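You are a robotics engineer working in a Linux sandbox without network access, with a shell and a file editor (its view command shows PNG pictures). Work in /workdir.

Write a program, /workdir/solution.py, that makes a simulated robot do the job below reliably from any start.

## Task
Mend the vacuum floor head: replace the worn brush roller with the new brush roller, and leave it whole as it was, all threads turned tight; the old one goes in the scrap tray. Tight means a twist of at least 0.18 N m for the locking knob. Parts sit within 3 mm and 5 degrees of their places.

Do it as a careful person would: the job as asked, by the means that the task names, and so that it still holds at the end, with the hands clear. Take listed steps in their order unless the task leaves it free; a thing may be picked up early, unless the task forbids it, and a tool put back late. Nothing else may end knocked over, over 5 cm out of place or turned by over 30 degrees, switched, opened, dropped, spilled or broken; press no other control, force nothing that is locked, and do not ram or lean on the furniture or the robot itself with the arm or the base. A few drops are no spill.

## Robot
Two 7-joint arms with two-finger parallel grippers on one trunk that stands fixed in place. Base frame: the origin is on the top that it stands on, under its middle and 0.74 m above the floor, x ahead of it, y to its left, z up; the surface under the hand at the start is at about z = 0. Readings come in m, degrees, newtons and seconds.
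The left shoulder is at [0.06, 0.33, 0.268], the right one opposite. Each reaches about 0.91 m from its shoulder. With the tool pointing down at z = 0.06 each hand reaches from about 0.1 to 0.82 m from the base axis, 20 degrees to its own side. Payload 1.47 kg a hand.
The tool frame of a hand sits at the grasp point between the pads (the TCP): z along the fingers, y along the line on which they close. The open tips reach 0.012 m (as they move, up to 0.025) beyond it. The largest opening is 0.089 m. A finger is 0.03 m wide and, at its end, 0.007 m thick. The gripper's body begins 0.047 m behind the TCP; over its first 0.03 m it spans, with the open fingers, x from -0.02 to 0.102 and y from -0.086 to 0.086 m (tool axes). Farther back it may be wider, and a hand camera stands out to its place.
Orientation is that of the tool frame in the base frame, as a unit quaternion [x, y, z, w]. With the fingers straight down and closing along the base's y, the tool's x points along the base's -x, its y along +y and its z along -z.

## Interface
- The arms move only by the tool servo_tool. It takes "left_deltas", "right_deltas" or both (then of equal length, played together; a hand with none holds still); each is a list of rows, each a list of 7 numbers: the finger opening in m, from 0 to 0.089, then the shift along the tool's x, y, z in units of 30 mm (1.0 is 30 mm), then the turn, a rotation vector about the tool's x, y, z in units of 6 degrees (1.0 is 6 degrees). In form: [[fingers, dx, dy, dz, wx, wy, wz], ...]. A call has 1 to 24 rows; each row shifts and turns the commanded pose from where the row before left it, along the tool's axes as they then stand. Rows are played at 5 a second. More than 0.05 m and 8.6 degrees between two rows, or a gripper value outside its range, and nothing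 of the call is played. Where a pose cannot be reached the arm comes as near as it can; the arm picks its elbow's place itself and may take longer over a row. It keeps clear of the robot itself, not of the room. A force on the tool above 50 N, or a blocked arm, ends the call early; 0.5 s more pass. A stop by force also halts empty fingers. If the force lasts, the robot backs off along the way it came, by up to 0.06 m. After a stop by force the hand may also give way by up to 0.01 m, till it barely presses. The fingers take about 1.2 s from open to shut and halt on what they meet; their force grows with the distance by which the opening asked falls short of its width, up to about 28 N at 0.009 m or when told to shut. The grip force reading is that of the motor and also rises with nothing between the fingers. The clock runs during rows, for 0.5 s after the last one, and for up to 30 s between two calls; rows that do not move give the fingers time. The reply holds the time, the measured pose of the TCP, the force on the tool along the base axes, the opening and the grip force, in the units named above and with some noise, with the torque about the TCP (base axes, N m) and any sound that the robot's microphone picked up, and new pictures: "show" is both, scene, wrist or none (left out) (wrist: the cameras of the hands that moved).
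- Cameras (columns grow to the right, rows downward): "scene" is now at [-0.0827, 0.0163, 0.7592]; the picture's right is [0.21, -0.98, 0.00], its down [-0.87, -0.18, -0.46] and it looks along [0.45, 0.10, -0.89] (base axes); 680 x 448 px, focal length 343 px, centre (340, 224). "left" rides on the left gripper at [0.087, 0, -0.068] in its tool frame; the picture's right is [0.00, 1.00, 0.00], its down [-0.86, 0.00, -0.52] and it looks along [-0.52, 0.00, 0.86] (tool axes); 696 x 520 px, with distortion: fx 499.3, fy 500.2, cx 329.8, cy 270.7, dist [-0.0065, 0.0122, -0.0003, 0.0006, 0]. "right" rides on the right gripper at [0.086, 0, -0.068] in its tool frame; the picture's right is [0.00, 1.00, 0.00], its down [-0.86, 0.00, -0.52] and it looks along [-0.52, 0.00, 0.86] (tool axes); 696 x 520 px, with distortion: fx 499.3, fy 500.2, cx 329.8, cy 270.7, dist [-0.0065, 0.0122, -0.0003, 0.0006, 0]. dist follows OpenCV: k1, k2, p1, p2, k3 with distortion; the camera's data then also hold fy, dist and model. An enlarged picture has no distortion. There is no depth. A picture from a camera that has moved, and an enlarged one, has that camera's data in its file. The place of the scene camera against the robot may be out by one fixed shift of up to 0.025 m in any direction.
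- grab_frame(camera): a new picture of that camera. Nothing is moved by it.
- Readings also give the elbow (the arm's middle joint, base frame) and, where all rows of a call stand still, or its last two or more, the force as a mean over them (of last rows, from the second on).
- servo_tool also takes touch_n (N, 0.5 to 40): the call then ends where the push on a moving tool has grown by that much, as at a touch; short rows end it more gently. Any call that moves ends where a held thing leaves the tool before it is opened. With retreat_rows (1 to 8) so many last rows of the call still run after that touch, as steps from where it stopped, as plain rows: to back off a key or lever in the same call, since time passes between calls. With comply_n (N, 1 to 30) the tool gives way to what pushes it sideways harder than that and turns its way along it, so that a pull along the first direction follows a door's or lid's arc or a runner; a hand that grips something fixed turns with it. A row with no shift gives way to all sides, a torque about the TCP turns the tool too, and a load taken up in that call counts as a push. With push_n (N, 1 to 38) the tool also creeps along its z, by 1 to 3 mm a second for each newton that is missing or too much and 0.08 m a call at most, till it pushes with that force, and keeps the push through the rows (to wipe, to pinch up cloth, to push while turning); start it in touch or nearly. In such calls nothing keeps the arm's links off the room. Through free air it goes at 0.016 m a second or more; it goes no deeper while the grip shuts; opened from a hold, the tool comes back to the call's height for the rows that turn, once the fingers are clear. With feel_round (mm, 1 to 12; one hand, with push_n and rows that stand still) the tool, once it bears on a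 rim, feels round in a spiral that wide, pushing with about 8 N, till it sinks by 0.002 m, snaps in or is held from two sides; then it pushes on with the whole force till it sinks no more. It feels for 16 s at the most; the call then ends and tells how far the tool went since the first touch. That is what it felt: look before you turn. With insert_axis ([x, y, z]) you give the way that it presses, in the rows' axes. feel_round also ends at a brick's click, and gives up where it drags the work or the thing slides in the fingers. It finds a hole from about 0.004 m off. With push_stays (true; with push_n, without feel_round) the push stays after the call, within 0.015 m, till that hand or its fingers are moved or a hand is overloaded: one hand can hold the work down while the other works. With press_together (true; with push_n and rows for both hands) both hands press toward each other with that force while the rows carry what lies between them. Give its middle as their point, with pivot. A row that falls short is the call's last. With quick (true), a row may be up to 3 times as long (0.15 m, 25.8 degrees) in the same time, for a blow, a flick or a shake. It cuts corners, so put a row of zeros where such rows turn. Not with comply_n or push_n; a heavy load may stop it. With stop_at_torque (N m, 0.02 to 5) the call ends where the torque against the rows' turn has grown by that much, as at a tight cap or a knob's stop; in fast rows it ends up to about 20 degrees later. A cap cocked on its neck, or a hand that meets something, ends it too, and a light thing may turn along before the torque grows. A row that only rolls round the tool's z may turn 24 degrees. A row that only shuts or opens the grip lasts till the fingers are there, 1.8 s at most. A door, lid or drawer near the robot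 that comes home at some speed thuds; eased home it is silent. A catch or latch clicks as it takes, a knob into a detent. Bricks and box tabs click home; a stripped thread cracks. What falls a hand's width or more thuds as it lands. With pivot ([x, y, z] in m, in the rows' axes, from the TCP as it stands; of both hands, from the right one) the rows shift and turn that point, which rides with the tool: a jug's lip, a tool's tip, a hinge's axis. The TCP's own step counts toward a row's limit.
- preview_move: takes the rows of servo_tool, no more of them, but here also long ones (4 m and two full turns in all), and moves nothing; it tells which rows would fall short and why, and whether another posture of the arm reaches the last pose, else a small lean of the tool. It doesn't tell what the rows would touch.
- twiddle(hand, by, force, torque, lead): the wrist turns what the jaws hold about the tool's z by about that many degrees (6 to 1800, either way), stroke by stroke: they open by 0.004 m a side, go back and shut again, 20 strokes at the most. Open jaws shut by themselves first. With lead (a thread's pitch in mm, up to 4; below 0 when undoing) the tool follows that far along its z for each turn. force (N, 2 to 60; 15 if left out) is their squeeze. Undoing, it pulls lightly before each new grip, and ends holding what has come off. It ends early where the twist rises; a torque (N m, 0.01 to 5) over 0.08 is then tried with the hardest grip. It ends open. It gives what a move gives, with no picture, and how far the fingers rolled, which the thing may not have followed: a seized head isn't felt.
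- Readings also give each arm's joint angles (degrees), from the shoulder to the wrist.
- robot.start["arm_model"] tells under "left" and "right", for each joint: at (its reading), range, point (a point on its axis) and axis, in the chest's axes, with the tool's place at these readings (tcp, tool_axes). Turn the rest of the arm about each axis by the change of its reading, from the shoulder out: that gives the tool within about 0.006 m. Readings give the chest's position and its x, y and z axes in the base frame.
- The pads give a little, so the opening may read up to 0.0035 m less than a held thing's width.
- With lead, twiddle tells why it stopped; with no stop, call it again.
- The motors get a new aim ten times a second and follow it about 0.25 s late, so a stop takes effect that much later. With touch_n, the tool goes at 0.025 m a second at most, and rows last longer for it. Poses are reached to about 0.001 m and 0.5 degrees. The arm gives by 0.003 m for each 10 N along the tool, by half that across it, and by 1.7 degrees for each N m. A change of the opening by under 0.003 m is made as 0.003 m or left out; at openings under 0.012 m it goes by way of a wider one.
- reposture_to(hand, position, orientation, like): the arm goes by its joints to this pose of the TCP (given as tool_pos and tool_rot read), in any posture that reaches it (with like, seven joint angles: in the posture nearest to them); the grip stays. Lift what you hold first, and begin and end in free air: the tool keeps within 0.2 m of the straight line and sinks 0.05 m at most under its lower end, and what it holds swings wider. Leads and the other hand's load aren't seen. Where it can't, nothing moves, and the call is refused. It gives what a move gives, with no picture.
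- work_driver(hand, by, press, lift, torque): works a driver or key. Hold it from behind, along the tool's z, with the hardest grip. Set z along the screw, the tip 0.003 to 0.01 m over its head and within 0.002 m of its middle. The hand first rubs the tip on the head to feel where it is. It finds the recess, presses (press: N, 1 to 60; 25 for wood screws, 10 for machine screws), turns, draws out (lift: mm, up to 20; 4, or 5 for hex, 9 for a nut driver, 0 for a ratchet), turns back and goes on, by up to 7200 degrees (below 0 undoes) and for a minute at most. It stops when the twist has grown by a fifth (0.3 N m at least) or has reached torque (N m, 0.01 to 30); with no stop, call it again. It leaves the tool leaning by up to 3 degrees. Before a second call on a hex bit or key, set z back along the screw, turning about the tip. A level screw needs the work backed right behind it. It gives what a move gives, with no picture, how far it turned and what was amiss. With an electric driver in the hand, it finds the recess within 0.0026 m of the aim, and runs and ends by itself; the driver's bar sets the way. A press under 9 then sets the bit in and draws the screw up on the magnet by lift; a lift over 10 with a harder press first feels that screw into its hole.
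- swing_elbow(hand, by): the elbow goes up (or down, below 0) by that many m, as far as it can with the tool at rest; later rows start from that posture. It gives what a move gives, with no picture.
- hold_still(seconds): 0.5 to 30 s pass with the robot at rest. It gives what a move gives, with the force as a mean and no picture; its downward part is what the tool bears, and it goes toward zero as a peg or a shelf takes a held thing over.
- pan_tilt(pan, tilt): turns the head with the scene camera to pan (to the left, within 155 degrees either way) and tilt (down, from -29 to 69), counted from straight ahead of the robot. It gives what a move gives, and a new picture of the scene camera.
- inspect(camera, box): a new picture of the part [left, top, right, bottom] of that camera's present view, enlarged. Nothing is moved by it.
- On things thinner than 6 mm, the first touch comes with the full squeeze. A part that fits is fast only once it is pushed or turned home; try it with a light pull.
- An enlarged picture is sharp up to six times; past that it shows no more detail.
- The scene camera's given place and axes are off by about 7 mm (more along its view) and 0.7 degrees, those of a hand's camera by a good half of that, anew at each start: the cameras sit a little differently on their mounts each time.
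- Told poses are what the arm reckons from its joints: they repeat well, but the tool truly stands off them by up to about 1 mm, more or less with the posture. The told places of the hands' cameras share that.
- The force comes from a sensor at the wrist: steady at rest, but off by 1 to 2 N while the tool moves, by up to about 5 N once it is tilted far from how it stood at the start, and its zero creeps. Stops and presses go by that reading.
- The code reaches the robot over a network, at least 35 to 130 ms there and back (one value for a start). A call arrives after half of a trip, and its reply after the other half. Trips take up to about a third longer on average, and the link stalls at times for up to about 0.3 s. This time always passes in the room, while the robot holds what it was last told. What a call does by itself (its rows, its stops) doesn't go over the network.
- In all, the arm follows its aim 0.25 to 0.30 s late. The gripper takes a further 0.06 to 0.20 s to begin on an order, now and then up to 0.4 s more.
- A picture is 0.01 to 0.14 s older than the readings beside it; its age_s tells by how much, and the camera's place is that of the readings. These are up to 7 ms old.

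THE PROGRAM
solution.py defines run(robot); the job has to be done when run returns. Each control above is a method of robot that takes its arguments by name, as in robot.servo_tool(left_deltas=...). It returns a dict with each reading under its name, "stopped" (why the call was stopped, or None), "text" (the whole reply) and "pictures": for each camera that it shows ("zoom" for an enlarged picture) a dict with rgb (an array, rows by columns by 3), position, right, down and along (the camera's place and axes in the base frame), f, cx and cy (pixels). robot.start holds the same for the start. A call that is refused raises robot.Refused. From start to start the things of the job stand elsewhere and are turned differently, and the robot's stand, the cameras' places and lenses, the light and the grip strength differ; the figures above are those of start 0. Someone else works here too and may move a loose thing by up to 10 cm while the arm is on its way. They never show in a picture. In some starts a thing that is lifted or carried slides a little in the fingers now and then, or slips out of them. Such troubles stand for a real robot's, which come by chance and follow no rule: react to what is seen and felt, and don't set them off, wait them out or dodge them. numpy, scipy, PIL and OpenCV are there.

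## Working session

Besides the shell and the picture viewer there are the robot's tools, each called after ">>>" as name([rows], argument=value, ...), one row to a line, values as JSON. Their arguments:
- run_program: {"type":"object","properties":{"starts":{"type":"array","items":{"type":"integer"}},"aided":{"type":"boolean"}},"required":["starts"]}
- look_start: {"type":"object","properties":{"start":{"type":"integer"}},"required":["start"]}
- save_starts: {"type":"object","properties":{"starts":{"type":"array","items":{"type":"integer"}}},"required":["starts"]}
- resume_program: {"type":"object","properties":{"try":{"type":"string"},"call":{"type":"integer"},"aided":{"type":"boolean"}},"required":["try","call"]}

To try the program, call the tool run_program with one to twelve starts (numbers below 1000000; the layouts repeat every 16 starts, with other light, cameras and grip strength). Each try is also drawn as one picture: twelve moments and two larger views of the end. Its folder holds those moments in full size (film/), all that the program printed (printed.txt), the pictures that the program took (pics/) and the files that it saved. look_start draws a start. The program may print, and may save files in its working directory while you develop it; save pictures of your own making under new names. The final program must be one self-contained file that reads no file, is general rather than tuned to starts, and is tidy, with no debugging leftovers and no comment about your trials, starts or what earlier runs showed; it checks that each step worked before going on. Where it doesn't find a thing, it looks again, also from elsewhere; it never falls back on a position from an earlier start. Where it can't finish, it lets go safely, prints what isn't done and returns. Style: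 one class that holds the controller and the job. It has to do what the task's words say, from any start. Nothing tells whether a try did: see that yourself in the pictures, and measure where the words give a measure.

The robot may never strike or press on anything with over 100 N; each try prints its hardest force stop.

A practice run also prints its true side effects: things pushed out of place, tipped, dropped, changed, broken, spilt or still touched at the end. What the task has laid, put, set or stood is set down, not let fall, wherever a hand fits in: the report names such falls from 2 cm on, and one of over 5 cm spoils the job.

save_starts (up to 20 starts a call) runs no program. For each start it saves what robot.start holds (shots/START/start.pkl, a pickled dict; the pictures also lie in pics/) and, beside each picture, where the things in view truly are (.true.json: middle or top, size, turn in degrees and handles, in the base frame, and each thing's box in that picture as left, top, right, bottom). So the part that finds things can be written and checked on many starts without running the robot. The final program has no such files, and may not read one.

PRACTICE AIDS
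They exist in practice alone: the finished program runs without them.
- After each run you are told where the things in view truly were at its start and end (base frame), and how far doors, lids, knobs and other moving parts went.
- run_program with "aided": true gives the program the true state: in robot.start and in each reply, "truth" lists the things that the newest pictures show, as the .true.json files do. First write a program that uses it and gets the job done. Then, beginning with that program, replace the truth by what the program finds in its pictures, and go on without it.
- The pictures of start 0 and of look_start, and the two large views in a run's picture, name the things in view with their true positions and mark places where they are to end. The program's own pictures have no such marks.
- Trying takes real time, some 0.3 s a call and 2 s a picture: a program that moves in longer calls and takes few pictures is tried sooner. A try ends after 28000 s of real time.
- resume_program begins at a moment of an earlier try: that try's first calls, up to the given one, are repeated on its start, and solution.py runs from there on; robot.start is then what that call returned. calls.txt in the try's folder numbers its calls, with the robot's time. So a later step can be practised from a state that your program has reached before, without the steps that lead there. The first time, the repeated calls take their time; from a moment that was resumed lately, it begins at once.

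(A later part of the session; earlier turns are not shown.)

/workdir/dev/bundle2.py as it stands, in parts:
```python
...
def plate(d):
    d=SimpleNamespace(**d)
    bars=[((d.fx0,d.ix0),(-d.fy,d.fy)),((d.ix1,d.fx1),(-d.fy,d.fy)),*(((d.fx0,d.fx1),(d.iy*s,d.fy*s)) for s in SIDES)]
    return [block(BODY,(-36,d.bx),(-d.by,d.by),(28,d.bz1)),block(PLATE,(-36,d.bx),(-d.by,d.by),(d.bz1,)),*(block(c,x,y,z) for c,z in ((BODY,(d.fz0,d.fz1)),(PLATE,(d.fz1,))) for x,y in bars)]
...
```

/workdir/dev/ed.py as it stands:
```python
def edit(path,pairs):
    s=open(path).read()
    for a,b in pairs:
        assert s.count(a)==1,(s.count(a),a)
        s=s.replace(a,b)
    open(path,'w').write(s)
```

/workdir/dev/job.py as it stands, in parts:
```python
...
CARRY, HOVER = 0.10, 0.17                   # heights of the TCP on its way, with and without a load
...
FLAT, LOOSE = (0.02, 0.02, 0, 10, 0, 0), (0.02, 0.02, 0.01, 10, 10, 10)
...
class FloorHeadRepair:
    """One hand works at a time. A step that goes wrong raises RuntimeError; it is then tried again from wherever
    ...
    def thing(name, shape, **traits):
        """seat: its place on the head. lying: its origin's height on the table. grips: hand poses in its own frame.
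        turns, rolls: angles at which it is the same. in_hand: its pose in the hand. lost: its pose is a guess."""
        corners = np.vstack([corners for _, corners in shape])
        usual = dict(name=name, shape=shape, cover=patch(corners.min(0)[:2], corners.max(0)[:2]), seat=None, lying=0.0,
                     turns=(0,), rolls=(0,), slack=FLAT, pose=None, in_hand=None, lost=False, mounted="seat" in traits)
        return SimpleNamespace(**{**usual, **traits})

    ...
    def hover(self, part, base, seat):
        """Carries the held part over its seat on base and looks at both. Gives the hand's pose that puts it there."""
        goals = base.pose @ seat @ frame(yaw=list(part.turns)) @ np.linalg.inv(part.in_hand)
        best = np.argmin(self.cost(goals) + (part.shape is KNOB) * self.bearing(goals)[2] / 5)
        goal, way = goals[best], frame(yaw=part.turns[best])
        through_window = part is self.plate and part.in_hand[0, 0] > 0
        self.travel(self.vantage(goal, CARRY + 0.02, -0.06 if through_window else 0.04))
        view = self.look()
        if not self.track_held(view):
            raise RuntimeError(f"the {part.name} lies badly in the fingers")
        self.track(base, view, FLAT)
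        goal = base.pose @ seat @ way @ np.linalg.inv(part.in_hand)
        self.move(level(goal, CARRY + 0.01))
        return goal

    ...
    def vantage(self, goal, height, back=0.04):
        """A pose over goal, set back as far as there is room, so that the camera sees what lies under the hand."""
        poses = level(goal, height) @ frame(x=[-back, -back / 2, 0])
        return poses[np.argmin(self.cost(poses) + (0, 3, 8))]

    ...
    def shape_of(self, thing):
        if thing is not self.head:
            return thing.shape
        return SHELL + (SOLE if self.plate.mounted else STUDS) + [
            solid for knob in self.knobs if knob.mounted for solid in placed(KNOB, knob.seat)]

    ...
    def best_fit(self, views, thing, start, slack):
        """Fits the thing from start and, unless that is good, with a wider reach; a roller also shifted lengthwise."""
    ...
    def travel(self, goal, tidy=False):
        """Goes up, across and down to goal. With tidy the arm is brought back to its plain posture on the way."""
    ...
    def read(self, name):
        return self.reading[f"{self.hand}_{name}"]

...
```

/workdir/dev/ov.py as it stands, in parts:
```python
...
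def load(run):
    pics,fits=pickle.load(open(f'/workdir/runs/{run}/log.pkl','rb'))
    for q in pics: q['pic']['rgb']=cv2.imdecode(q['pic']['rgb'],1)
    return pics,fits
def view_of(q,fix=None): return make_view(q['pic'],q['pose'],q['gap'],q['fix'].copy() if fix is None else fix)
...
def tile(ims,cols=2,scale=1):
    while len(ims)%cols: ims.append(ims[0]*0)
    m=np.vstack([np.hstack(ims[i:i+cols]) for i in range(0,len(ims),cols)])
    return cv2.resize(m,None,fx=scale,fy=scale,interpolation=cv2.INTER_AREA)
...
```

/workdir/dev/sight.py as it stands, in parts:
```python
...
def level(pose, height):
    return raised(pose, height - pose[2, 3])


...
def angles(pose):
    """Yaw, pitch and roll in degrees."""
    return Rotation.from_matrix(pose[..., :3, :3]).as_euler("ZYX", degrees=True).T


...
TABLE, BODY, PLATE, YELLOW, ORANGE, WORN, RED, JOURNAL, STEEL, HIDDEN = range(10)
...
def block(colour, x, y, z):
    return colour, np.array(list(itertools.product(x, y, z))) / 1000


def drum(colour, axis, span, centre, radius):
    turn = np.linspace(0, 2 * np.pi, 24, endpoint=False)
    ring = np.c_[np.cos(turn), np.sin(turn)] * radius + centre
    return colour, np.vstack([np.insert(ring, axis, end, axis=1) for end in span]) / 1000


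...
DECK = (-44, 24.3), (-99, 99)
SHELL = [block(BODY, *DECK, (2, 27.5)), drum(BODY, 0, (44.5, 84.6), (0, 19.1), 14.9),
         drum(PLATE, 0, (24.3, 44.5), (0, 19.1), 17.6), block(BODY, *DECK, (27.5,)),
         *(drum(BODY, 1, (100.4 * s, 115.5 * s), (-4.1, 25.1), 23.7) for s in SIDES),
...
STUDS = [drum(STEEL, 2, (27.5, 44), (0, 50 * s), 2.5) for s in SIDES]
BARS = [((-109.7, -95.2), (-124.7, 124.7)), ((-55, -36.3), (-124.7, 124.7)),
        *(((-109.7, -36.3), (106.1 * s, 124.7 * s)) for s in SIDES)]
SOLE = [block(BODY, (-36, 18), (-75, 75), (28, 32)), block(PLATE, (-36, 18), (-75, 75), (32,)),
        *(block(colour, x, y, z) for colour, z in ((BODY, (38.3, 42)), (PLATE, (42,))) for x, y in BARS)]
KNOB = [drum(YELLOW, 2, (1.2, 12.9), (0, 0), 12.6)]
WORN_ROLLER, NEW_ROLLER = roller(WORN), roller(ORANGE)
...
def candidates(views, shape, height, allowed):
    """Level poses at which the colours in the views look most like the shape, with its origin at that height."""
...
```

```bash
cd /workdir && sed -n 346,700p dev/job.py
```

```text
        """Goes down to goal, feeling for a touch from the guard height on. Gives how far above goal it ended."""
        self.move(raised(goal, guard))
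        self.follow(line(self.aim, raised(goal, -beyond), 0.003), touch_n=3)
        return self.pose()[2, 3] - goal[2, 3]

    def feel_for_hole(self, goal):
        """Lets the held part feel its way over the stud. Gives how far above goal it ended."""
        self.follow([self.aim] * 3, push_n=6, feel_round=4)
        return self.aim[2, 3] - goal[2, 3]

    def release(self, opening):
        if self.held:
            self.held.pose, self.held = self.pose() @ self.held.in_hand, None
        self.set_opening(opening)
        self.move(raised(self.aim, 0.04), 0.015)

    def let_go(self):
        """After trouble: sets down what is held, on a free spot or else where it is, and raises the hand."""
        for way_out in (self.set_aside, self.set_aside, self.set_down_here, self.rise):
            try:
                if self.hand and (self.held or way_out == self.rise):
                    way_out()
            except (RuntimeError, self.robot.Refused) as trouble:
                print(f"While letting go: {trouble}")

    def set_aside(self):
        self.park(self.held)

    def set_down_here(self):
        self.held.lost = True
        self.lower(level(self.aim, 0.026), self.aim[2, 3] - 0.026, beyond=0)
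        self.release(self.held.opening)

    def rise(self):
        self.held = None
        self.set_opening(min(self.read("finger_gap") + 0.01, OPEN))
        self.aim = self.pose()
        goal = at_least(self.aim, HOVER)
        self.follow(line(self.aim, goal, 0.02))
        if not self.is_at(goal):
            self.reposture(frame(*(0.7 * goal[:2, 3] + 0.3 * REST[self.hand][:2, 3]), HOVER + 0.03, angles(goal)[0]))

    # ------------------------------------------------------------------------------------------------- looking

    def look(self):
        self.follow([self.aim] * 2, show="wrist")
        return make_view(self.reading["pictures"][self.hand], self.pose(), self.read("finger_gap"), self.fix[self.hand])

    def look_at(self, point, twist, distance, aside=0.0):
        """A view of the point from that distance with the wrist at about that twist."""
        turns, pitches, sides = np.array(list(itertools.product((0, -25, 25), (0, 10, 20, -8), SIDES))).T
        poses = (frame(*point, self.heading(point[:2]) - 180 - twist + turns, pitches)
                 @ frame(0.087 - 0.44 * distance, aside * sides, 0.9 * distance - 0.068))
        self.set_opening(OPEN, wait=False)
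        self.travel(poses[np.argmin(self.cost(poses) + abs(turns) / 40 + abs(pitches - 5) / 20 - sides / 2)])
        return self.look()

    def vantage(self, goal, height, back=0.04):
        """A pose over goal, set back as far as there is room, so that the camera sees what lies under the hand."""
        poses = level(goal, height) @ frame(x=[-back, -back / 2, 0])
        return poses[np.argmin(self.cost(poses) + (0, 3, 8))]

    def survey(self):
        """Views of the whole table, from somewhat different places each time."""
        views, shift = [], np.random.default_rng(int(self.reading["time_s"])).uniform(-0.03, 0.03)
        for hand, y in (("right", 0.47), ("left", 0.08), ("left", 0.27), ("left", 0.47), ("right", 0.27), ("right", 0.08)):
            self.use(hand)
            self.move(at_least(self.aim, 0.33))
            self.travel(frame(0.39 + shift, SIDE[hand] * y, 0.45, 180, 20), tidy=True)
            views.append(self.look())
        return views

    def map_table(self, views):
        """bare: the cells of free table. headroom: each cell's distance from anything taller than the head."""
        self.bare, low = np.zeros((2, *GRID.shape[:2]), np.uint8)
        for view in views:
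            table, contrast = split_table(view)
            flat = cv2.morphologyEx(table | (contrast[..., 1] > 0.25), cv2.MORPH_OPEN, np.ones((9, 9)))
            for cells, image, height in ((self.bare, table, 0.0), (low, flat, 0.07)):
                laid, shown = from_above(view, image, height)
                cells |= laid & shown
        for thing in (self.head, self.tray, self.new):
            mark(low, np.vstack([corners for _, corners in thing.shape]), thing.pose, 1)
        low = cv2.morphologyEx(cv2.morphologyEx(low, cv2.MORPH_CLOSE, np.ones((9, 9))), cv2.MORPH_OPEN, np.ones((9, 9)))
        for foot in (*SHOULDER.values(), (0, 0)):
            distance = np.linalg.norm(GRID - foot, axis=2)
            low[distance < 0.065] = self.bare[distance < 0.1] = 0
        self.headroom = distance_map(low)

    def place_of(self, thing):
        """Where the thing is; of the poses at which a round one looks the same, the most upright."""
        pose = self.head.pose @ thing.seat if thing.mounted else thing.pose
        yaw, pitch, _ = angles(pose)
        if thing.shape is KNOB:
            return frame(*pose[:3, 3], yaw)
        return frame(*pose[:3, 3], yaw, pitch) if len(thing.rolls) > 1 else pose

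    def shape_of(self, thing):
        if thing is not self.head:
            return thing.shape
        return SHELL + (SOLE if self.plate.mounted else STUDS) + [
            solid for knob in self.knobs if knob.mounted for solid in placed(KNOB, knob.seat)]

    def fit_thing(self, views, thing, start, slack, **options):
        """Fits the thing in its surroundings: the loose parts come in front of the head and the tray."""
        if self.held:
            self.held.pose = self.pose() @ self.held.in_hand
        others = [other for other in self.things if other is not thing and other.pose is not None and not other.mounted
                  and (other.seat is None) != (thing.seat is None)]
        solids = [solid for other in others for solid in placed(self.shape_of(other), other.pose)]
        behind, before = ([], solids) if thing.seat is None else (solids, [])
        slack = np.multiply(slack, (1, 1, 1, 0, 0, 0) if thing.shape is KNOB else (1, 1, 1, 1, 1, len(thing.rolls) == 1))
        return fit(views, self.shape_of(thing), start, slack, behind, before, **options)

    def best_fit(self, views, thing, start, slack):
        """Fits the thing from start and, unless that is good, with a wider reach; a roller also shifted lengthwise."""
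        pose, match = self.fit_thing(views, thing, start, slack)
        for shift in (0, -0.012, 0.012, -0.026, 0.026, -0.045, 0.045)[:7 if len(thing.rolls) > 1 else 1]:
            if match < 0.7:
                wider = self.fit_thing(views, thing, start @ frame(x=shift), slack, reaches=(36, 18, 8, 4))
                pose, match = max((pose, match), wider, key=lambda result: result[1])
        return pose, match

    def track(self, thing, view, slack):
        """Brings the thing's pose up to date. It must be about where it was."""
        pose, match = self.best_fit([view], thing, thing.pose, slack)
        thing.lost = match < FOUND
        if thing.lost:
            raise RuntimeError(f"the {thing.name} isn't where it was")
        thing.pose = pose

    def track_held(self, view):
        """Notes it if the held part has slid in the fingers."""
        part = self.held
        pose, match = self.best_fit([view], part, self.pose() @ part.in_hand, (0.01, 0.001, 0.01, 0.5, 5, 0.5))
        in_hand = relative(self.pose(), pose)
        distance, angle = apart(part.in_hand, in_hand)
        if match > FOUND and (distance > 0.002 or angle > 1.5):
            part.in_hand = in_hand
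        return match > FOUND

    def confirm(self, part, base, seat, tolerance):
        """Checks from above that the part that was just let go lies in its seat, along the axes with a tolerance."""
        part.lost, part.slack = True, LOOSE
        self.set_opening(OPEN, wait=False)
        self.move(self.vantage(self.aim, HOVER + 0.02))
        view = self.look()
        self.track(base, view, FLAT)
        pose, match = self.best_fit([view], part, base.pose @ seat, (*tolerance, 5, 0, 0))
        if match < FOUND or (abs(relative(base.pose @ seat, pose)[:3, 3]) > np.add(tolerance, 1e-6)).any():
            raise RuntimeError(f"the {part.name} doesn't sit in its place")
        part.pose, part.lost = base.pose @ seat, False

    def seek(self, thing):
        """Looks for a thing round where it was, then over the whole table."""
        hand, point = self.hand, np.r_[thing.pose[:2, 3], 0.02]
        if not self.search([self.look_at(point, twist, 0.36) for twist in (-40, 40)], thing):
            found = self.search(self.survey(), thing)
            self.use(hand)
            if not found:
                raise RuntimeError(f"the {thing.name} is not to be seen")

    def search(self, views, thing):
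        """Finds the thing anywhere in the views, lying on the table or on the head."""
        allowed = np.float64(self.headroom > 0)
        for other in self.knobs:
            if thing.shape is KNOB and other is not thing:
                allowed[np.linalg.norm(GRID - self.place_of(other)[:2, 3], axis=2) < 0.02] = 0
        heights, slack = ((0,), FLAT) if thing.seat is None else ((0, 0.03), LOOSE)
        results = [self.best_fit(views, thing, start, slack) for height in heights
                   for start in candidates(views, self.shape_of(thing), thing.lying + height, allowed)]
        pose, match = max(results, key=lambda result: result[1], default=(None, 0))
        if match >= FOUND:
            thing.pose, thing.slack, thing.lost = pose, slack, False
        return match >= FOUND

    def calibrate(self, hand):
        """Finds where the hand's camera truly sits, from views of the head from four sides."""
        if self.stretch(hand, self.head) > 0.27:
            return
        self.use(hand)
        if self.head.lost:
            self.seek(self.head)
        point = apply(self.head.pose, np.array([[-0.035, 0, 0.03]]))[0]
        views = [self.look_at(point, *place)
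                 for place in ((-130, 0.28, 0.07), (-45, 0.21, -0.05), (45, 0.28, -0.07), (130, 0.21, 0.05))]
        self.head.pose, match = self.fit_thing(views, self.head, self.head.pose, FLAT, reaches=(24, 14, 7, 4, 4), calibrate=True)
        if match < 0.62:
            self.head.lost, self.fix[hand][:] = True, 0
            raise RuntimeError("the views of the head don't agree")

    # -------------------------------------------------------------------------------------------------- moving

    def best_hand(self, *things):
        return min(SIDE, key=lambda hand: sum(self.stretch(hand, thing) for thing in things))

    def stretch(self, hand, thing):
        """How far the thing lies from the middle of the hand's range."""
        return abs(np.linalg.norm(self.place_of(thing)[:2, 3] - SHOULDER[hand]) - 0.44)

    def use(self, hand):
        """Makes this the working hand, after the other one has gone up and aside."""
        if hand == self.hand:
            return
        if self.hand:
            self.set_opening(OPEN, wait=False)
            self.travel(REST[self.hand], tidy=True)
        self.hand, self.opening = hand, OPEN
        self.aim = self.pose() if hand else None

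    def heading(self, place):
        away = place - SHOULDER[self.hand]
        return np.degrees(np.arctan2(away[..., 1], away[..., 0]))

    def bearing(self, poses):
        """The wrist's distance and heading from the shoulder, and its twist, with the arm in its plain posture."""
        wrist = poses[..., :2, 3] + WRIST * poses[..., :2, 2]
        heading = self.heading(wrist)
        return np.linalg.norm(wrist - SHOULDER[self.hand], axis=-1), heading, wrap(heading - angles(poses)[0] - 180)

    def strain(self, poses):
        radius, heading, twist = self.bearing(poses)
        tcp, camera = poses[..., :2, 3], poses[..., :2, 3] - 0.087 * poses[..., :2, 0]
        other_arm, trunk = (np.minimum(np.linalg.norm(tcp - foot, axis=-1), np.linalg.norm(camera - foot, axis=-1) + 0.05)
                            for foot in (SHOULDER[self.hand] * (1, -1), 0))
        excess = [(0.25 - radius) / 0.025, (radius - 0.6) / 0.04, (abs(twist) - 110) / 15, (abs(heading) - 100) / 10,
                  (0.28 - other_arm) / 0.02, (0.19 - trunk) / 0.025]
        blocked = sum(np.linalg.norm(tcp - spot, axis=-1) < 0.015 for spot in self.blocked)
        return (np.maximum(excess, 0) ** 2).sum(0) + 30 * blocked

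    def cost(self, poses):
        """How badly each pose suits the arm, and how much of the hand and its load comes near tall things."""
        cover = np.vstack([HAND, apply(self.held.in_hand, self.held.cover)]) if self.held else HAND
        return self.strain(poses) + np.maximum(1 - read_map(self.headroom, apply(poses, cover)) / 0.025, 0).sum(1)

    def travel(self, goal, tidy=False):
        """Goes up, across and down to goal. With tidy the arm is brought back to its plain posture on the way."""
        height = CARRY if self.held else HOVER
        start, end = (at_least(pose, height) for pose in (self.aim, goal))
        self.move(start)
        self.follow(self.route(start, end))
        if tidy or not self.held and not self.is_at(end):
            self.reposture(end)
        self.move(goal)

    def route(self, start, end):
        """The best of some bent ways across, turning early or late, and always the way round that the wrist allows."""
        (_, heading_a, twist_a), (_, heading_b, twist_b) = self.bearing(start), self.bearing(end)
        a, b = (np.r_[pose[:3, 3], angles(pose)] for pose in (start, end))
        b[3] = a[3] + (heading_b - heading_a) - (twist_b - twist_a)
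        t = np.linspace(0, 1, 25)[:, None]
        ways = []
        for bend in itertools.product((0, -0.08, 0.08, -0.16, 0.16), repeat=2):
            places = a[:3] + t * (b[:3] - a[:3]) + 4 * t * (1 - t) * np.r_[bend, 0]
            for share in (t, np.clip(2 * t, 0, 1), np.clip(2 * t - 1, 0, 1), np.clip(3 * t - 1, 0, 1)):
                poses = frame(*places.T, *(a[3:] + share * (b[3:] - a[3:])).T)
                ways.append((self.cost(poses).mean() + 4 * np.linalg.norm(bend) + 0.1 * (share is not t), poses))
        poses = min(ways, key=lambda way: way[0])[1]
        fine = [pose for before, after in zip(poses, poses[1:]) for pose in line(before, after, 0.006, 1.5)]
        path = [start]
        for pose, following in zip(fine, fine[1:]):
            distance, angle = apart(path[-1], following)
            if distance > (0.025 if self.held else 0.04) or angle > 8.4:
                path.append(pose)
        return path[1:] + [end]

    def reposture(self, pose):
        _, heading, twist = self.bearing(pose)
        plain = [-SIDE[self.hand] * float(heading), 0, 0, 120, 0, 60, -SIDE[self.hand] * float(twist)]
        turn = Rotation.from_matrix((pose @ FLIP)[:3, :3]).as_quat().tolist()
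        try:
            self.reading = self.robot.reposture_to(hand=self.hand, position=pose[:3, 3].tolist(), orientation=turn, like=plain)
        except self.robot.Refused:
            return
        self.aim = self.pose() if self.reading["stopped"] else pose
        if self.reading["stopped"]:
            raise RuntimeError(self.reading["stopped"])

    def move(self, goal, step=0.025, within=0.002):
        """A straight move through free air, made good if the hand doesn't arrive."""
        for tolerance in (within, 0.002, 0.002):
            if not np.allclose(self.aim, goal, atol=1e-6):
                self.follow(line(self.aim, goal, step))
            if not self.is_at(goal, tolerance):
                self.follow([goal] * 2)
            if self.is_at(goal, tolerance):
                return
            if np.linalg.norm(self.read("contact_force")) > 5:
                raise RuntimeError("the hand is held up on its way")
            self.aim = self.pose()
        self.blocked.append(goal[:2, 3])
        raise RuntimeError("the hand doesn't get there")

    def is_at(self, goal, tolerance=0.002):
        distance, angle = apart(self.pose(), goal)
        return distance < tolerance and angle < 1

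    def set_opening(self, opening, wait=True):
        self.opening = opening
        if wait:
            self.follow([self.aim])

    def follow(self, poses, **options):
        """Plays a row to each pose. Tells whether a touch or torque that was asked for ended it early."""
        for first in range(0, len(poses), 24):
            rows = []
            for pose in poses[first:first + 24]:
                step = relative(self.aim @ FLIP, pose @ FLIP)
                turn = Rotation.from_matrix(step[:3, :3]).as_rotvec(degrees=True)
                rows.append(np.r_[self.opening, step[:3, 3] / 0.03, turn / 6].round(6).tolist())
                self.aim = pose
            self.reading = self.robot.servo_tool(**{f"{self.hand}_deltas": rows}, **options)
            stop = self.reading["stopped"]
            if stop or "push_n" in options:
                self.aim = self.pose()
            if self.held and (self.read("finger_gap") < self.held.width - 0.005 or "left the tool" in (stop or "")):
                part, self.held = self.held, None
                part.pose, part.lost = self.pose() @ part.in_hand, True
                raise RuntimeError(f"the {part.name} slipped out of the fingers")
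            if stop and not options.keys() & {"touch_n", "stop_at_torque", "feel_round"}:
                raise RuntimeError(stop)
            if stop:
                return True
        return False

    def read(self, name):
        return self.reading[f"{self.hand}_{name}"]

    def pose(self):
        tool = frame(*self.read("tool_pos"))
        tool[:3, :3] = Rotation.from_quat(self.read("tool_rot")).as_matrix()
        return tool @ FLIP


def run(robot):
    FloorHeadRepair(robot).run()
```

```bash
cd /workdir && cat dev/log.py dev/sum.py dev/ov.py dev/state.py dev/build.sh dev/bench.py dev/refit.py; cat /tmp/o.py; ls runs | tail -20
```

```text
# ======== dev logging ========
import sys, pickle, traceback, time as _time
_job_run = run
def _fmt(p):
    return '(%.1f %.1f %.1f|%.1f %.1f %.1f)' % (*(p[:3, 3] * 1000), *angles(p))
_last = [(), ()]; _fit = fit
def fit(views, shape, start, slack, behind=(), before=(), **k):
    _last[:] = behind, before
    return _fit(views, shape, start, slack, behind, before, **k)
class _Proxy:
    def __init__(s, r):
        s.r = r; s.start = r.start; s.Refused = r.Refused; s.n = 0; s.job = None; s.truth = {}
    def __getattr__(s, name):
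        def call(**k):
            try: rep = getattr(s.r, name)(**k)
            except s.Refused as e: print('REFUSED', name, str(e)[:150]); raise
            s.n += 1; h = s.job.hand
            rows = k.get(f'{h}_deltas', [])
            o = {a: b for a, b in k.items() if a in ('touch_n', 'push_n', 'stop_at_torque', 'feel_round', 'show')}
            p = frame(*rep[h + '_tool_pos']); p[:3, :3] = Rotation.from_quat(rep[h + '_tool_rot']).as_matrix(); p = p @ FLIP
            e = apart(p, s.job.aim) if name == 'servo_tool' else (0, 0)
            print(f"    #{s.n} t{rep['time_s']} {h[0]} {name[:5]} n{len(rows)} {o or ''} {_fmt(p)} e{e[0]*1000:.1f}/{e[1]:.1f} F{rep[h+'_contact_force']} Mz{rep[h+'_moment'][2]} g{rep[h+'_finger_gap']} J3,7 {rep[h+'_joint angles'][2]},{rep[h+'_joint angles'][6]} {(rep['stopped'] or '')[:90]}")
            if 'short' in rep['text'] or 'reach' in rep['text'] or 'sound' in rep['text'] or 'heard' in rep['text']: print('      TEXT', [l for l in rep['text'].split('\n') if any(w in l for w in ('short', 'reach', 'sound', 'heard'))])
            if 'show' in k:
                s.truth = [t for t in rep.get('truth', []) if 'centre' in t]
                s.pics.append(dict(n=s.n, hand=h, pic={a: (cv2.imencode('.png', b)[1] if a == 'rgb' else b) for a, b in rep['pictures'][h].items()}, pose=p, gap=rep[h + '_finger_gap'], truth=s.truth, fix=s.job.fix[h].copy()))
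            return rep
        return call
def run(robot):
    out = sys.stdout; sys.stdout = open('log.txt', 'w', buffering=1)
    px = _Proxy(robot); px.pics = []; fits = []; J = FloorHeadRepair(px); px.job = J
    def trace(name):
        f = getattr(J, name)
        def g(*a, **k):
            print('>', name, *[x.name for x in a if hasattr(x, 'name')], *[x for x in a if isinstance(x, str)]); r = f(*a, **k)
            if name in ('is_threaded', 'twist_tight'): print('  ->', r)
            if name in ('lower', 'feel_for_hole'): print('  short %.1f' % (r * 1000))
            if name in ('offset',): print('  offset', np.round(r * 1000, 1))
            if name == 'calibrate': print('  fix', np.round(J.fix[a[0]] * [1000, 1000, 1000, 1, 1, 1], 1))
            if name in ('pick', 'track_held'): t = a[0] if name == 'pick' else J.held; print('  in_hand', _fmt(t.in_hand))
            if name == 'map_table': cv2.imwrite('map.png', np.uint8(np.dstack([J.bare * 200, np.minimum(J.headroom / 0.025, 1) * 120, J.bare * 0]))[::-1, ::-1].transpose(1, 0, 2))
            return r
        setattr(J, name, g)
    for n in ('attempt', 'pick', 'park', 'hover', 'lower', 'confirm', 'seek', 'calibrate', 'let_go', 'track_held', 'map_table', 'unscrew', 'feel_for_hole', 'survey', 'lift', 'twist_tight', 'is_threaded', 'release'): trace(n)
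    states = []; at = J.attempt; keys = ('pose', 'in_hand', 'lost', 'mounted', 'slack')
    def attempt(name, step, thing, **k):
        i = len(states)
        if 'STATE' in globals():
            S = pickle.loads(STATE)
            if i < S['i']: states.append(None); return True
            if i == S['i']:
                J.__dict__.update(S['job']); [t.__dict__.update(d) for t, d in zip(J.things, S['things'])]; J.aim = J.pose() if J.hand else None
        states.append(pickle.loads(pickle.dumps(dict(i=i, n=px.n, name=name, job={k: getattr(J, k) for k in ('hand', 'opening', 'fix', 'bare', 'headroom', 'blocked')}, things=[{k: getattr(t, k) for k in keys} for t in J.things]))))
        pickle.dump(states, open('states.pkl', 'wb'))
        if 'STOP' in globals() and i >= STOP: raise SystemExit
        return at(name, step, thing, **k)
    J.attempt = attempt
    ft = J.fit_thing
    def fit_thing(views, thing, start, slack, **k):
        p, m = ft(views, thing, start, slack, **k)
        c = {'floor head': (-.0126, 0, .024), 'sole plate': (-.046, 0, .037)}.get(thing.name, (0, 0, .007 if thing.shape is KNOB else .015 if thing.shape is TRAY else 0))
        c = apply(p, np.array([c]))[0]; T = [t for t in px.truth if t['name'].endswith(thing.name.replace('first ', '').replace('second ', ''))]
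        e = min((c - t['centre'] for t in T), key=np.linalg.norm) * 1000 if T else None
        print(f"  fit {thing.name} v{len(views)} m{m:.2f} {_fmt(p)} moved {apart(start, p)[0]*1000:.1f}", '' if e is None else f'err {np.round(e, 1)}')
        fits.append(dict(n=px.n, name=thing.name, nv=len(views), start=start, pose=p, match=m, shape=J.shape_of(thing), fix=views[0].fix.copy(), behind=_last[0], before=_last[1]))
        return p, m
    J.fit_thing = fit_thing
    try:
        go(J, px) if "go" in globals() else J.run()
    except SystemExit: pass
    except Exception:
        traceback.print_exc(file=sys.stdout)
    finally:
        pickle.dump((px.pics, fits), open('log.pkl', 'wb')); sys.stdout.close(); sys.stdout = out
        L = [l for l in open('log.txt') if not l.startswith((' ', '>'))]
        print(''.join(l[:150].rstrip() + '\n' for l in L[-3:]) if 'go' not in globals() else '')
"""python3 dev/sum.py RUN            outline
   python3 dev/sum.py RUN a b        all lines of calls a..b"""
import sys,re
L=open(f'/workdir/runs/{sys.argv[1]}/log.txt').read().split('\n'); n=0; t=0; out=[]
def short(l):
    for a,b in (('locking knob','K'),('brush roller','R'),('sole plate','plate'),('floor head','head'),('first ','1'),('second ','2'),('scrap tray','tray'),(' servo',''),("{'show': 'wrist'}",'L'),("'",''),('-0.0','0'),('.0 ',' '),('.0)',')'),(', ',' '),('While trying to','!!')): l=l.replace(a,b)
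    l=re.sub(r'stopped in row (\d+) \(\w+ hand\):',r'STOP\1',l)
    return re.sub(' +',' ',l.strip())
if len(sys.argv)>2:
    a,b=int(sys.argv[2]),int(sys.argv[3])
    for l in L:
        m=re.match(r'\s+#(\d+) t(\S+)',l)
        if m: n=int(m[1])
        if a<=n<=b: print(short(re.sub(r' t[\d.]+ ',' ',l))[:170])
else:
    line=''
    for l in L:
        m=re.match(r'\s+#(\d+) t(\S+) (\w)',l)
        if m: n=int(m[1]); t=m[2]; h=m[3]; continue
        s=short(l)
        if s.startswith('> attempt'): print(line); line=f'#{n} t{t} '+s[10:].split(' ',1)[-1][:28]+':'
        elif s.startswith('fit'):
            m=re.match(r'fit (.*) v(\d) m(\S+) .*?(err \[(.*)\])?$',s)
            if m[2]=='6' and float(m[3])<.33: continue
            line+=f" {m[1].replace(' ','')[:2]}{m[3][1:]}"
            if m[5] and float(m[3])>=.33:
                e=[float(x) for x in m[5].split()]
                if max(map(abs,e))>2: line+='['+' '.join('%.0f'%x for x in e)+']'
        elif s.startswith('>'):
            w=s.split()[1]
            if w in ('pick','park','hover','confirm','seek','unscrew','feel_for_hole','survey','twist_tight'): line+=f' {w[:5]}@{n}'
        elif s.startswith(('short','offset','fix')): line+=' '+s.replace('short ','s').replace('offset ','o')
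        elif s.startswith('->'): line+=' '+s[3]
        elif s.startswith(('in_hand','TEXT')): pass
        elif s: line+=f' \n   #{n} '+s[:150]+'\n     '
    print(line, f'END #{n} t{t}')
"""python3 dev/ov.py run out n[:name] ...  overlays of the last fit that used picture n"""
import sys,pickle; sys.path.insert(0,'/workdir')
exec(open('/workdir/dev/sight.py').read())
def load(run):
    pics,fits=pickle.load(open(f'/workdir/runs/{run}/log.pkl','rb'))
    for q in pics: q['pic']['rgb']=cv2.imdecode(q['pic']['rgb'],1)
    return pics,fits
def view_of(q,fix=None): return make_view(q['pic'],q['pose'],q['gap'],q['fix'].copy() if fix is None else fix)
def draw(v,shape,pose,behind=(),before=(),reach=4):
    im=np.uint8(v.rgb[...,::-1]).copy(); im=np.uint8(255*(im/255)**0.7)
    pts,nor,pix,found=find_edges(v,shape,pose,behind,before,reach)
    if len(pts):
        pr=project(v,apply(pose,pts)); e=((pr-pix)*nor).sum(1)
        for p,f,x in zip(pr,found,e):
            cv2.circle(im,tuple(np.int32(p*16)),22,(0,255,0) if f and abs(x)<1.2 else (0,255,255) if f and abs(x)<2.5 else (0,0,255),-1,cv2.LINE_AA,4)
    return im
def tile(ims,cols=2,scale=1):
    while len(ims)%cols: ims.append(ims[0]*0)
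    m=np.vstack([np.hstack(ims[i:i+cols]) for i in range(0,len(ims),cols)])
    return cv2.resize(m,None,fx=scale,fy=scale,interpolation=cv2.INTER_AREA)
if __name__=='__main__':
    pics,fits=load(sys.argv[1]); ims=[]
    for a in sys.argv[3:]:
        n,_,name=a.partition(':'); n=int(n); i=[k for k,q in enumerate(pics) if q['n']==n][0]; q=pics[i]
        F=[f for f in fits if f['n']>=n and name in f['name']]; F=[f for f in F if f['n']==F[0]['n']]
        f=max(F,key=lambda f:f['match']) if F else None
        v=view_of(q,f.get('fix') if f else None)
        im=draw(v,f['shape'],f['pose'],f.get('behind',()),f.get('before',())) if f else np.uint8(v.rgb[...,::-1]).copy()
        cv2.putText(im,f"{n} {f['name']} {f['match']:.2f}" if f else str(n),(5,20),0,0.6,(255,0,0),2); ims.append(im)
    cv2.imwrite(sys.argv[2],tile(ims,2 if len(ims)<5 else 3,1 if len(ims)<5 else 0.75))
"""python3 dev/state.py RUN step [stop] -> dev/xs.py (resume at that step)"""
import sys,pickle,zlib,base64
S=pickle.load(open(f'/workdir/runs/{sys.argv[1]}/states.pkl','rb'))[int(sys.argv[2])]
open('/workdir/dev/xs.py','w').write(f"import zlib,base64\nSTATE=zlib.decompress(base64.b64decode({base64.b64encode(zlib.compress(pickle.dumps(S)))!r}))\n"+(f"STOP={sys.argv[3]}\n" if len(sys.argv)>3 else ''))
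print(S['name'],'call',S['n'])
if [ "$1" = final ]; then cat dev/sight.py dev/job.py > solution.py; else cat dev/sight.py dev/job.py dev/log.py $1 > solution.py; fi; python3 -c "import solution"
"""python3 dev/bench.py name run... : single-view fits from perturbed truth"""
import sys; sys.path.insert(0,'/workdir/dev')
from ov import *
from multiprocessing import Pool
def work(a):
    name,run=a; pics,fits=load(run); Q={q['n']:q for q in pics}; out=[]; rng=np.random.default_rng(0)
    shape={'new':lambda:NEW_ROLLER,'worn':lambda:WORN_ROLLER,'tray':lambda:TRAY}[name]()
    for n in sorted({f['n'] for f in fits if f['nv']==1 and name in f['name']}):
        q=Q[n]; f=[f for f in fits if f['n']==n and name in f['name']][0]
        T=[t for t in q['truth'] if name in t['name']]
        if not T: continue
        t=T[0]; v=view_of(q); true=frame(*t['centre'],t['yaw']) if name!='tray' else frame(*t['centre'][:2],0,t['yaw']+90)
        held=q['gap']<0.04; R=[]
        for d in (-0.012,0,0.012):
            st=true@frame(d*(0.5 if held else 1),0 if held else rng.normal()*0.003,0,0 if held else rng.normal()*1.5)
            sl=(0.01,0.001,0.01,0.5,5,0) if held else (0.02,0.02,0,10,0,0) if name=='tray' or FLATR and t['centre'][2]<0.019 else (0.02,0.02,0.01,10,10,0)
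            p,m=fit([v],shape,st,sl,f['behind'],f['before'])
            for sh in (0,-.012,.012,-.026,.026,-.045,.045)[:1 if name=='tray' else 7]:
                if m<0.7: p,m=max((p,m),fit([v],shape,st@frame(x=sh),sl,f['behind'],f['before'],reaches=(36,18,8,4)),key=lambda r:r[1])
            R.append((*(relative(true,p)[:3,3]*1000),m))
        out.append((run,n,'held' if held else 'far' if q['pose'][2,3]>0.15 else 'mid' if q['pose'][2,3]-t['centre'][2]>0.04 else 'near',np.array(R)))
    return out
FLATR=False
if __name__=='__main__':
    O=sum(Pool(2).map(work,[(sys.argv[1],r) for r in sys.argv[2:] if r!='-v']),[])
    for kind in ('far','mid','near','held'):
        A=[o for o in O if o[2]==kind]
        if not A: continue
        R=np.vstack([o[3] for o in A]); print(kind,len(A),'median|e|',np.median(abs(R[:,:3]),0).round(1),'p90',np.percentile(abs(R[:,:3]),90,axis=0).round(1),'m p10/50',np.percentile(R[:,3],[10,50]).round(2),
          'bad:',[(o[0][-2:],o[1]) for o in A if (abs(o[3][:,0])>3).any() or (o[3][:,3]<0.4).any()][:10])
import sys; sys.path.insert(0,'/workdir/dev')
from ov import *
def locate(S,P):
    out=[];C=np.vstack([c for _,c in S]); A=[];B=[];o=0
    for _,c in S:
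        i,j=np.triu_indices(len(c),1); A+=list(i+o);B+=list(j+o);o+=len(c)
    A=np.array(A);B=np.array(B); e=C[B]-C[A]; L=(e*e).sum(1)+1e-18
    for p in P:
        t=np.clip(((p-C[A])*e).sum(1)/L,0,1); dd=np.linalg.norm(C[A]+e*t[:,None]-p,axis=1); k=dd.argmin(); out.append((A[k],B[k],t[k]))
    o=np.array(out); return o[:,0].astype(int),o[:,1].astype(int),o[:,2]
def refit(model,D,groups,reaches=(20,12,8,5,4),fixed=()):
    """groups: (views,pose,slack6,behind)"""
    groups=[list(g) for g in groups]; keys=[k for k in D if k not in fixed]; nd=len(keys); D0=dict(D)
    for reach in reaches:
        N=nd+6*len(groups); obs=[]; S=model(SimpleNamespace(**D)); C=np.vstack([c for _,c in S]); dC=[np.vstack([c for _,c in model(SimpleNamespace(**{**D,k:D[k]+1}))])-C for k in keys]; sh=[]
        for gi,(V,pose,slack,behind) in enumerate(groups):
            for v in V:
                P,Nn,Se,ok=find_edges(v,S,pose,behind,(),reach)
                if ok.sum()<5: continue
                n=len(ok); P,Nn,Se=P[ok],Nn[ok],Se[ok]; ia,ib,t=locate(S,P)
                res=lambda P,pose:((project(v,apply(pose,P))-Se)*Nn).sum(1)
                r=res(P,pose); J=np.zeros((len(r),N)); sh.append(round(float((abs(r)<1.5).sum()/n),2))
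                for k in range(nd): J[:,k]=(res(P+0.01*(dC[k][ia]*(1-t[:,None])+dC[k][ib]*t[:,None]),pose)-r)/0.01
                for k in range(6): J[:,nd+6*gi+k]=(res(P,pose@frame(*(1e-3*slack[k]*np.eye(6)[k])))-r)/1e-3
                obs.append((J,r))
        J=np.vstack([o[0] for o in obs]); r=np.concatenate([o[1] for o in obs]); pw=np.r_[np.full(nd,.3),np.ones(N-nd)]; p0=np.r_[[D[k]-D0[k] for k in keys],np.zeros(N-nd)]; x=np.zeros(N)
        for _ in range(8):
            w=1/(1+((r+J@x)/(reach/4))**2); x=np.linalg.solve(J.T@(J*w[:,None])+np.diag(pw**2),-J.T@(w*r)-pw**2*p0)
        for k,d in zip(keys,x): D[k]+=d
        for gi,g in enumerate(groups): g[1]=g[1]@frame(*(x[nd+6*gi:][:6]*g[2]))
    print({k:round(float(v),1) for k,v in D.items()},sh); return groups
import sys; sys.path.insert(0,'/workdir/dev')
from ov import *
# run name first last : single-view fits of that thing
pics,fits=load(sys.argv[1]); Q={q['n']:q for q in pics}; ims=[]
for spec in sys.argv[2:]:
    name,a,b=spec.split(':')
    for n in sorted({f['n'] for f in fits if int(a)<=f['n']<=int(b) and f['nv']==1 and name in f['name']}):
        f=max([f for f in fits if f['n']==n and name in f['name']],key=lambda f:f['match']); v=view_of(Q[n])
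        im=draw(v,f['shape'],f['pose'],f['behind'],f['before']); cv2.putText(im,f"{n} {f['name']} {f['match']:.2f}",(5,22),0,0.8,(255,0,0),2); ims.append(im)
print(len(ims)); ims=ims[:12]
cv2.imwrite('/tmp/a.png',tile(ims,2 if len(ims)<5 else 3 if len(ims)<10 else 4,1 if len(ims)<5 else 0.75 if len(ims)<10 else 0.6))
016_start0
016_start14
017_start0
018_start0
019_start0
020_start0
020_start14
021_start14
022_start0
022_start10
022_start14
023_start10
024_start0
024_start10
024_start14
025_start0
025_start10
025_start12
025_start14
025_start8
```

```bash
cd /workdir && python3 dev/sum.py 025_start10 | tail -22 | cut -c1-420; python3 /tmp/o.py 025_start10 plate:430:460 head:430:460
```

```text
      pick@341 he.70 he.69 he.60 he.60 s-0.1 he.68 he.68 unscr@351 F park@360 2K.00 2K.99 s1.3
#368 t646.0 take off the plate: pick@368 he.82 he.76 s0.4 he.50 he.52 park@380 pl.42[2 2 -0] pl.42[2 2 -0] s0.5
#386 t681.8 R put the worn roller in the: pick@386 he.77 he.73 s1.7 he.71 hover@399 wo.88 tr.78 s0.2 confi@406 tr.84 wo.56 wo.68[-3 -0 0] wo.67[-3 -0 0] wo.40[18 -0 0] wo.06 wo.47[36 -0 0] wo.07 wo.47[36 0 0]
#408 t720.1 R lay the new roller in its : pick@410 ne.62[-4 -1 -2] ne.95[-1 -1 -2] ne.98 s-0.3 ne.00 hover@421 ne.00 he.79 s2.1 confi@428 he.80 ne.79[-2 2 -2]
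#430 t756.8 put the plate back: pick@432 pl.54 pl.52 pl.74 s-0.2 pl.82 hover@443 pl.53 pl.54 he.32 he.32 
   #445 !! put the plate back: the head isnt where it was
      park@445 pl.41 pl.41 s0.6 seek@453 he.02 he.17 he.00 he.00 he.09 he.07 surve@457 
   #480 !! put the plate back: the head is not to be seen
      seek@482 he.02 he.13 he.00 he.00 he.09 he.08 surve@486 
   #509 !! put the plate back: the head is not to be seen
      seek@511 he.02 he.16 he.00 he.00 he.09 he.09 surve@515 
   #538 !! put the plate back: the head is not to be seen
      seek@540 he.00 he.07 he.00 he.00 he.11 he.08 surve@544 
   #567 !! put the plate back: the head is not to be seen
      seek@569 he.10 he.17 he.00 he.00 he.08 he.08 surve@573 
   #596 !! put the plate back: the head is not to be seen
      seek@598 he.03 he.08 he.00 he.00 he.08 he.08 surve@602 
   #625 !! put the plate back: the head is not to be seen
     
#627 t1123.3 the hands clear: 
   #629 Not done: put the plate back; set the 1K on its stud; turn the 1K tight; set the 2K on its stud; turn the 2K tight
      END #629 t1129.2
7
```

View /tmp/a.png

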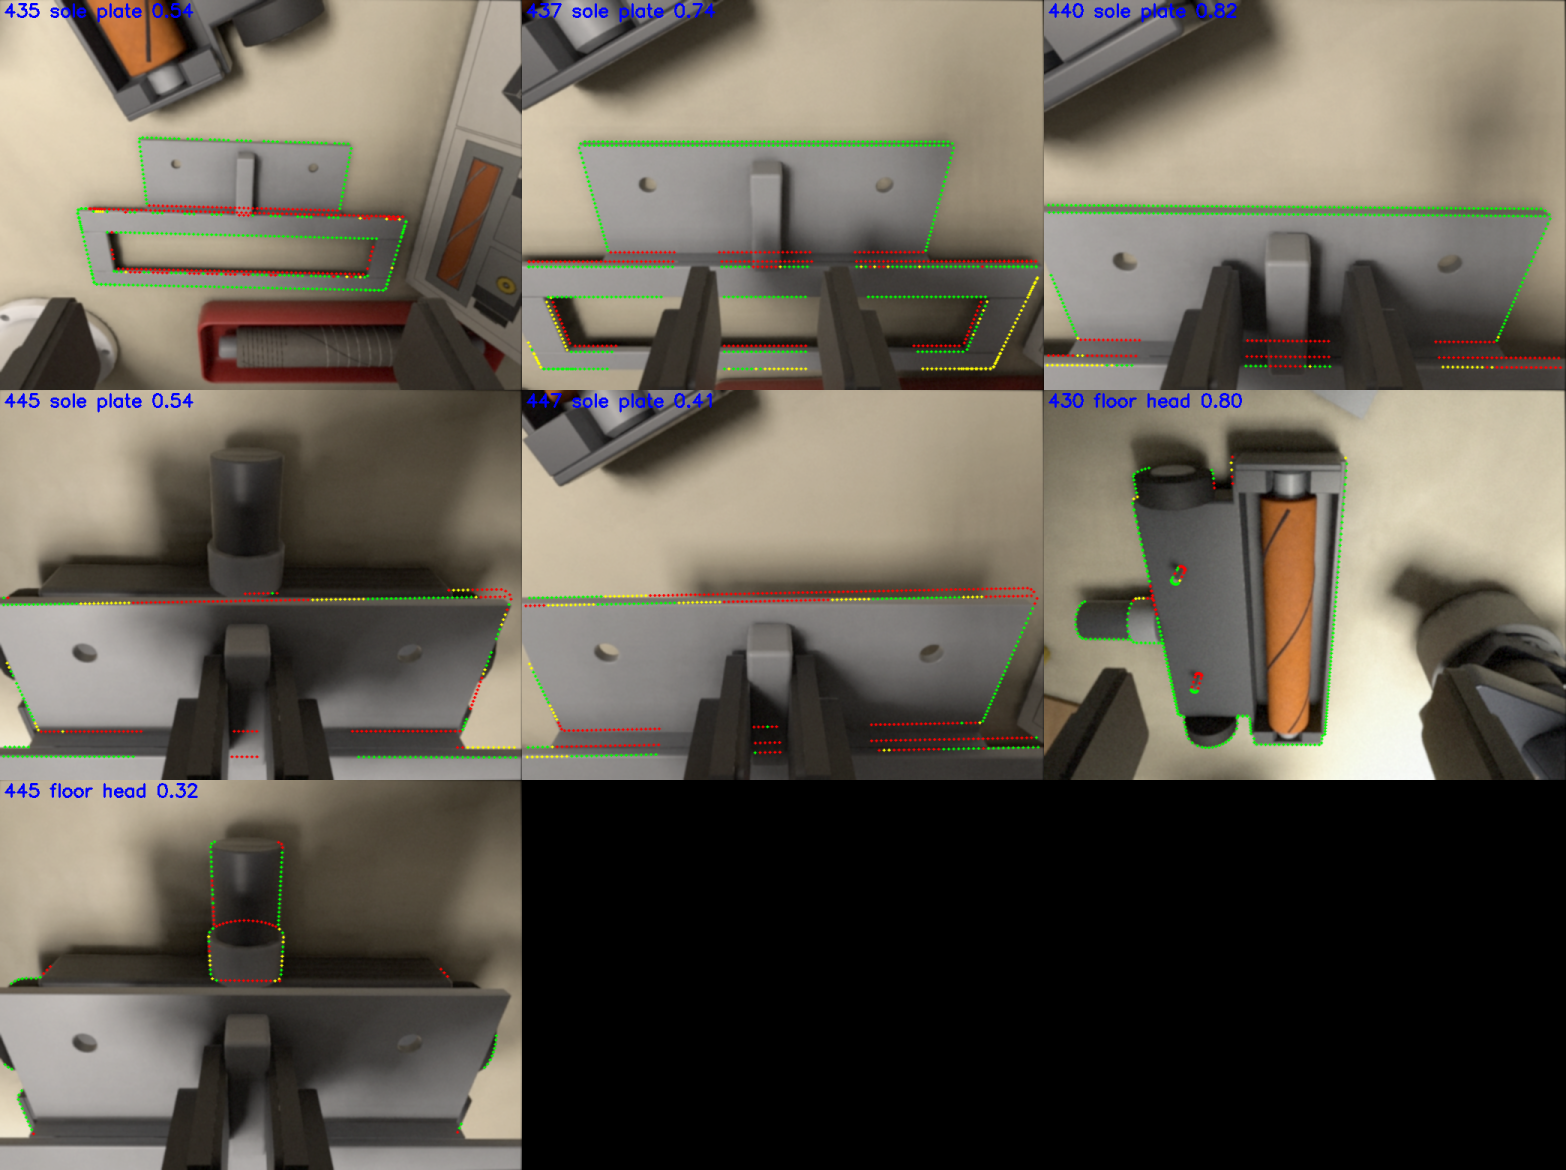

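```bash
cd /workdir && cat > /tmp/e.py <<'EOF'
import sys; sys.path.insert(0,'/workdir/dev')
from ed import edit
edit('dev/sight.py',[
("drum(PLATE, 0, (24.3, 44.5), (0, 19.1), 17.6), block(BODY, *DECK, (27.5,)),","drum(BODY, 0, (24.3, 44.5), (0, 19.1), 17.6),"),
("""SOLE = [block(BODY, (-36, 18), (-75, 75), (28, 32)), block(PLATE, (-36, 18), (-75, 75), (32,)),
        *(block(colour, x, y, z) for colour, z in ((BODY, (38.3, 42)), (PLATE, (42,))) for x, y in BARS)]
""","""SOLE_RIM = [block(BODY, (-36, 18), (-75, 75), (28, 32)), *(block(BODY, x, y, (38.3, 42)) for x, y in BARS)]
SOLE = [block(PLATE, (-36, 18), (-75, 75), (32,)), *(block(PLATE, x, y, (42,)) for x, y in BARS)]
"""),
])
edit('dev/job.py',[
("SHELL + (SOLE if self.plate.mounted else STUDS)","SHELL + (SOLE_RIM + SOLE if self.plate.mounted else STUDS)"),
("""        through_window = part is self.plate and part.in_hand[0, 0] > 0
        self.travel(self.vantage(goal, CARRY + 0.02, -0.06 if through_window else 0.04))
""","""        self.travel(self.vantage(goal, *((HOVER, -0.03) if part is self.plate else (CARRY + 0.02, 0.04))))
"""),
("(0.01, 0.001, 0.01, 0.5, 5, 0.5)","(0.01, 0.001, 0.01, 0, 5, 0)"),
("""        results = [self.best_fit(views, thing, start, slack) for height in heights
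                   for start in candidates(views, self.shape_of(thing), thing.lying + height, allowed)]
""","""        starts = [start for height in heights for start in candidates(views, self.shape_of(thing), thing.lying + height, allowed)]
        results = [self.best_fit(views, thing, start, slack) for start in starts + [thing.pose] * (thing.pose is not None)]
"""),
])
EOF
python3 /tmp/e.py; cat dev/ed.py
cat > dev/off.py <<'EOF'
"""offline job object: J,pics,fits=offline(run,step)"""
import sys,pickle; sys.path.insert(0,'/workdir/dev')
from ov import *
exec(open('/workdir/dev/job.py').read())
def offline(run,step):
    pics,fits=load(run); S=pickle.load(open(f'/workdir/runs/{run}/states.pkl','rb'))[step]
    J=FloorHeadRepair(SimpleNamespace(start={},Refused=KeyError)); J.__dict__.update(S['job']); [t.__dict__.update(d) for t,d in zip(J.things,S['things'])]
    return J,{q['n']:q for q in pics},fits
def fmt(p): return '(%.1f %.1f %.1f|%.1f %.1f %.1f)' % (*(p[:3, 3] * 1000), *angles(p))
EOF
cat > /tmp/t.py <<'EOF'
exec(open('/workdir/dev/off.py').read())
import time
J,Q,fits=offline('025_start10',8)
print([n for n in Q if n>445][:16], fmt(J.head.pose))
J.plate.pose=[f for f in fits if f['n']==447][-1]['pose']; J.plate.pose=level(J.plate.pose,-0.028)
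ns=[n for n in Q if n>453]
for S in (ns[:2],ns[2:8],ns[8:10],ns[10:16]):
    V=[view_of(Q[n]) for n in S]; t=time.time()
    for c in candidates(V,J.shape_of(J.head),0,np.float64(J.headroom>0)):
        p,m=J.best_fit(V,J.head,c,FLAT); print(S,fmt(c),fmt(p),round(m,2))
    print('last',J.best_fit(V,J.head,J.head.pose,FLAT)[1],time.time()-t)
EOF
python3 /tmp/t.py
```

```text
def edit(path,pairs):
    s=open(path).read()
    for a,b in pairs:
        assert s.count(a)==1,(s.count(a),a)
        s=s.replace(a,b)
    open(path,'w').write(s)
[447, 455, 457, 461, 466, 469, 472, 477, 480, 484, 486, 490, 495, 498, 501, 506] (229.1 67.4 0.0|24.0 0.0 0.0)
[455, 457] (236.0 72.0 0.0|24.0 0.0 0.0) (230.5 67.6 0.0|24.2 0.0 0.0) 0.76
[455, 457] (284.0 76.0 0.0|18.0 0.0 0.0) (279.9 77.4 0.0|19.2 0.0 0.0) 0.13
[455, 457] (260.0 96.0 0.0|30.0 0.0 0.0) (275.2 85.3 0.0|23.1 0.0 0.0) 0.13
last 0.7661741349816559 0.8138902187347412
[461, 466, 469, 472, 477, 480] (276.0 84.0 0.0|24.0 0.0 0.0) (273.4 79.8 0.0|21.0 0.0 0.0) 0.22
[461, 466, 469, 472, 477, 480] (244.0 68.0 0.0|24.0 0.0 0.0) (231.6 66.8 0.0|23.9 0.0 0.0) 0.55
[461, 466, 469, 472, 477, 480] (292.0 56.0 0.0|6.0 0.0 0.0) (268.2 51.5 0.0|7.7 0.0 0.0) 0.11
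last 0.5688690419517457 1.2794713973999023
[484, 486] (236.0 72.0 0.0|24.0 0.0 0.0) (230.5 67.6 0.0|24.2 0.0 0.0) 0.77
[484, 486] (284.0 76.0 0.0|18.0 0.0 0.0) (280.7 77.5 0.0|19.0 0.0 0.0) 0.13
[484, 486] (268.0 104.0 0.0|36.0 0.0 0.0) (259.5 97.4 0.0|34.6 0.0 0.0) 0.12
last 0.7636458414301736 0.6512281894683838
[490, 495, 498, 501, 506, 509] (396.0 688.0 0.0|-96.0 0.0 0.0) (406.2 701.9 0.0|-86.0 0.0 0.0) 0.12
[490, 495, 498, 501, 506, 509] (320.0 660.0 0.0|-156.0 0.0 0.0) (321.2 658.1 0.0|-157.0 0.0 0.0) 0.15
[490, 495, 498, 501, 506, 509] (308.0 688.0 0.0|174.0 0.0 0.0) (325.1 691.1 0.0|171.5 0.0 0.0) 0.16
last 0.5691931748537853 1.2089078426361084
```

```bash
cd /workdir && cat > /tmp/t.py <<'EOF'
exec(open('/workdir/dev/off.py').read())
J,Q,fits=offline('025_start10',8)
V=[view_of(Q[n]) for n in [490, 495, 498, 501, 506, 509]]
m=tile([np.uint8(v.rgb[...,::-1]) for v in V],3,0.6)
mp=cv2.imread('runs/025_start10/map.png'); mp=cv2.resize(mp,(m.shape[1],int(mp.shape[0]*m.shape[1]/mp.shape[1])))
cv2.imwrite('/tmp/a.png',np.vstack([m,mp]))
EOF
python3 /tmp/t.py
```

```text
(no output)
```

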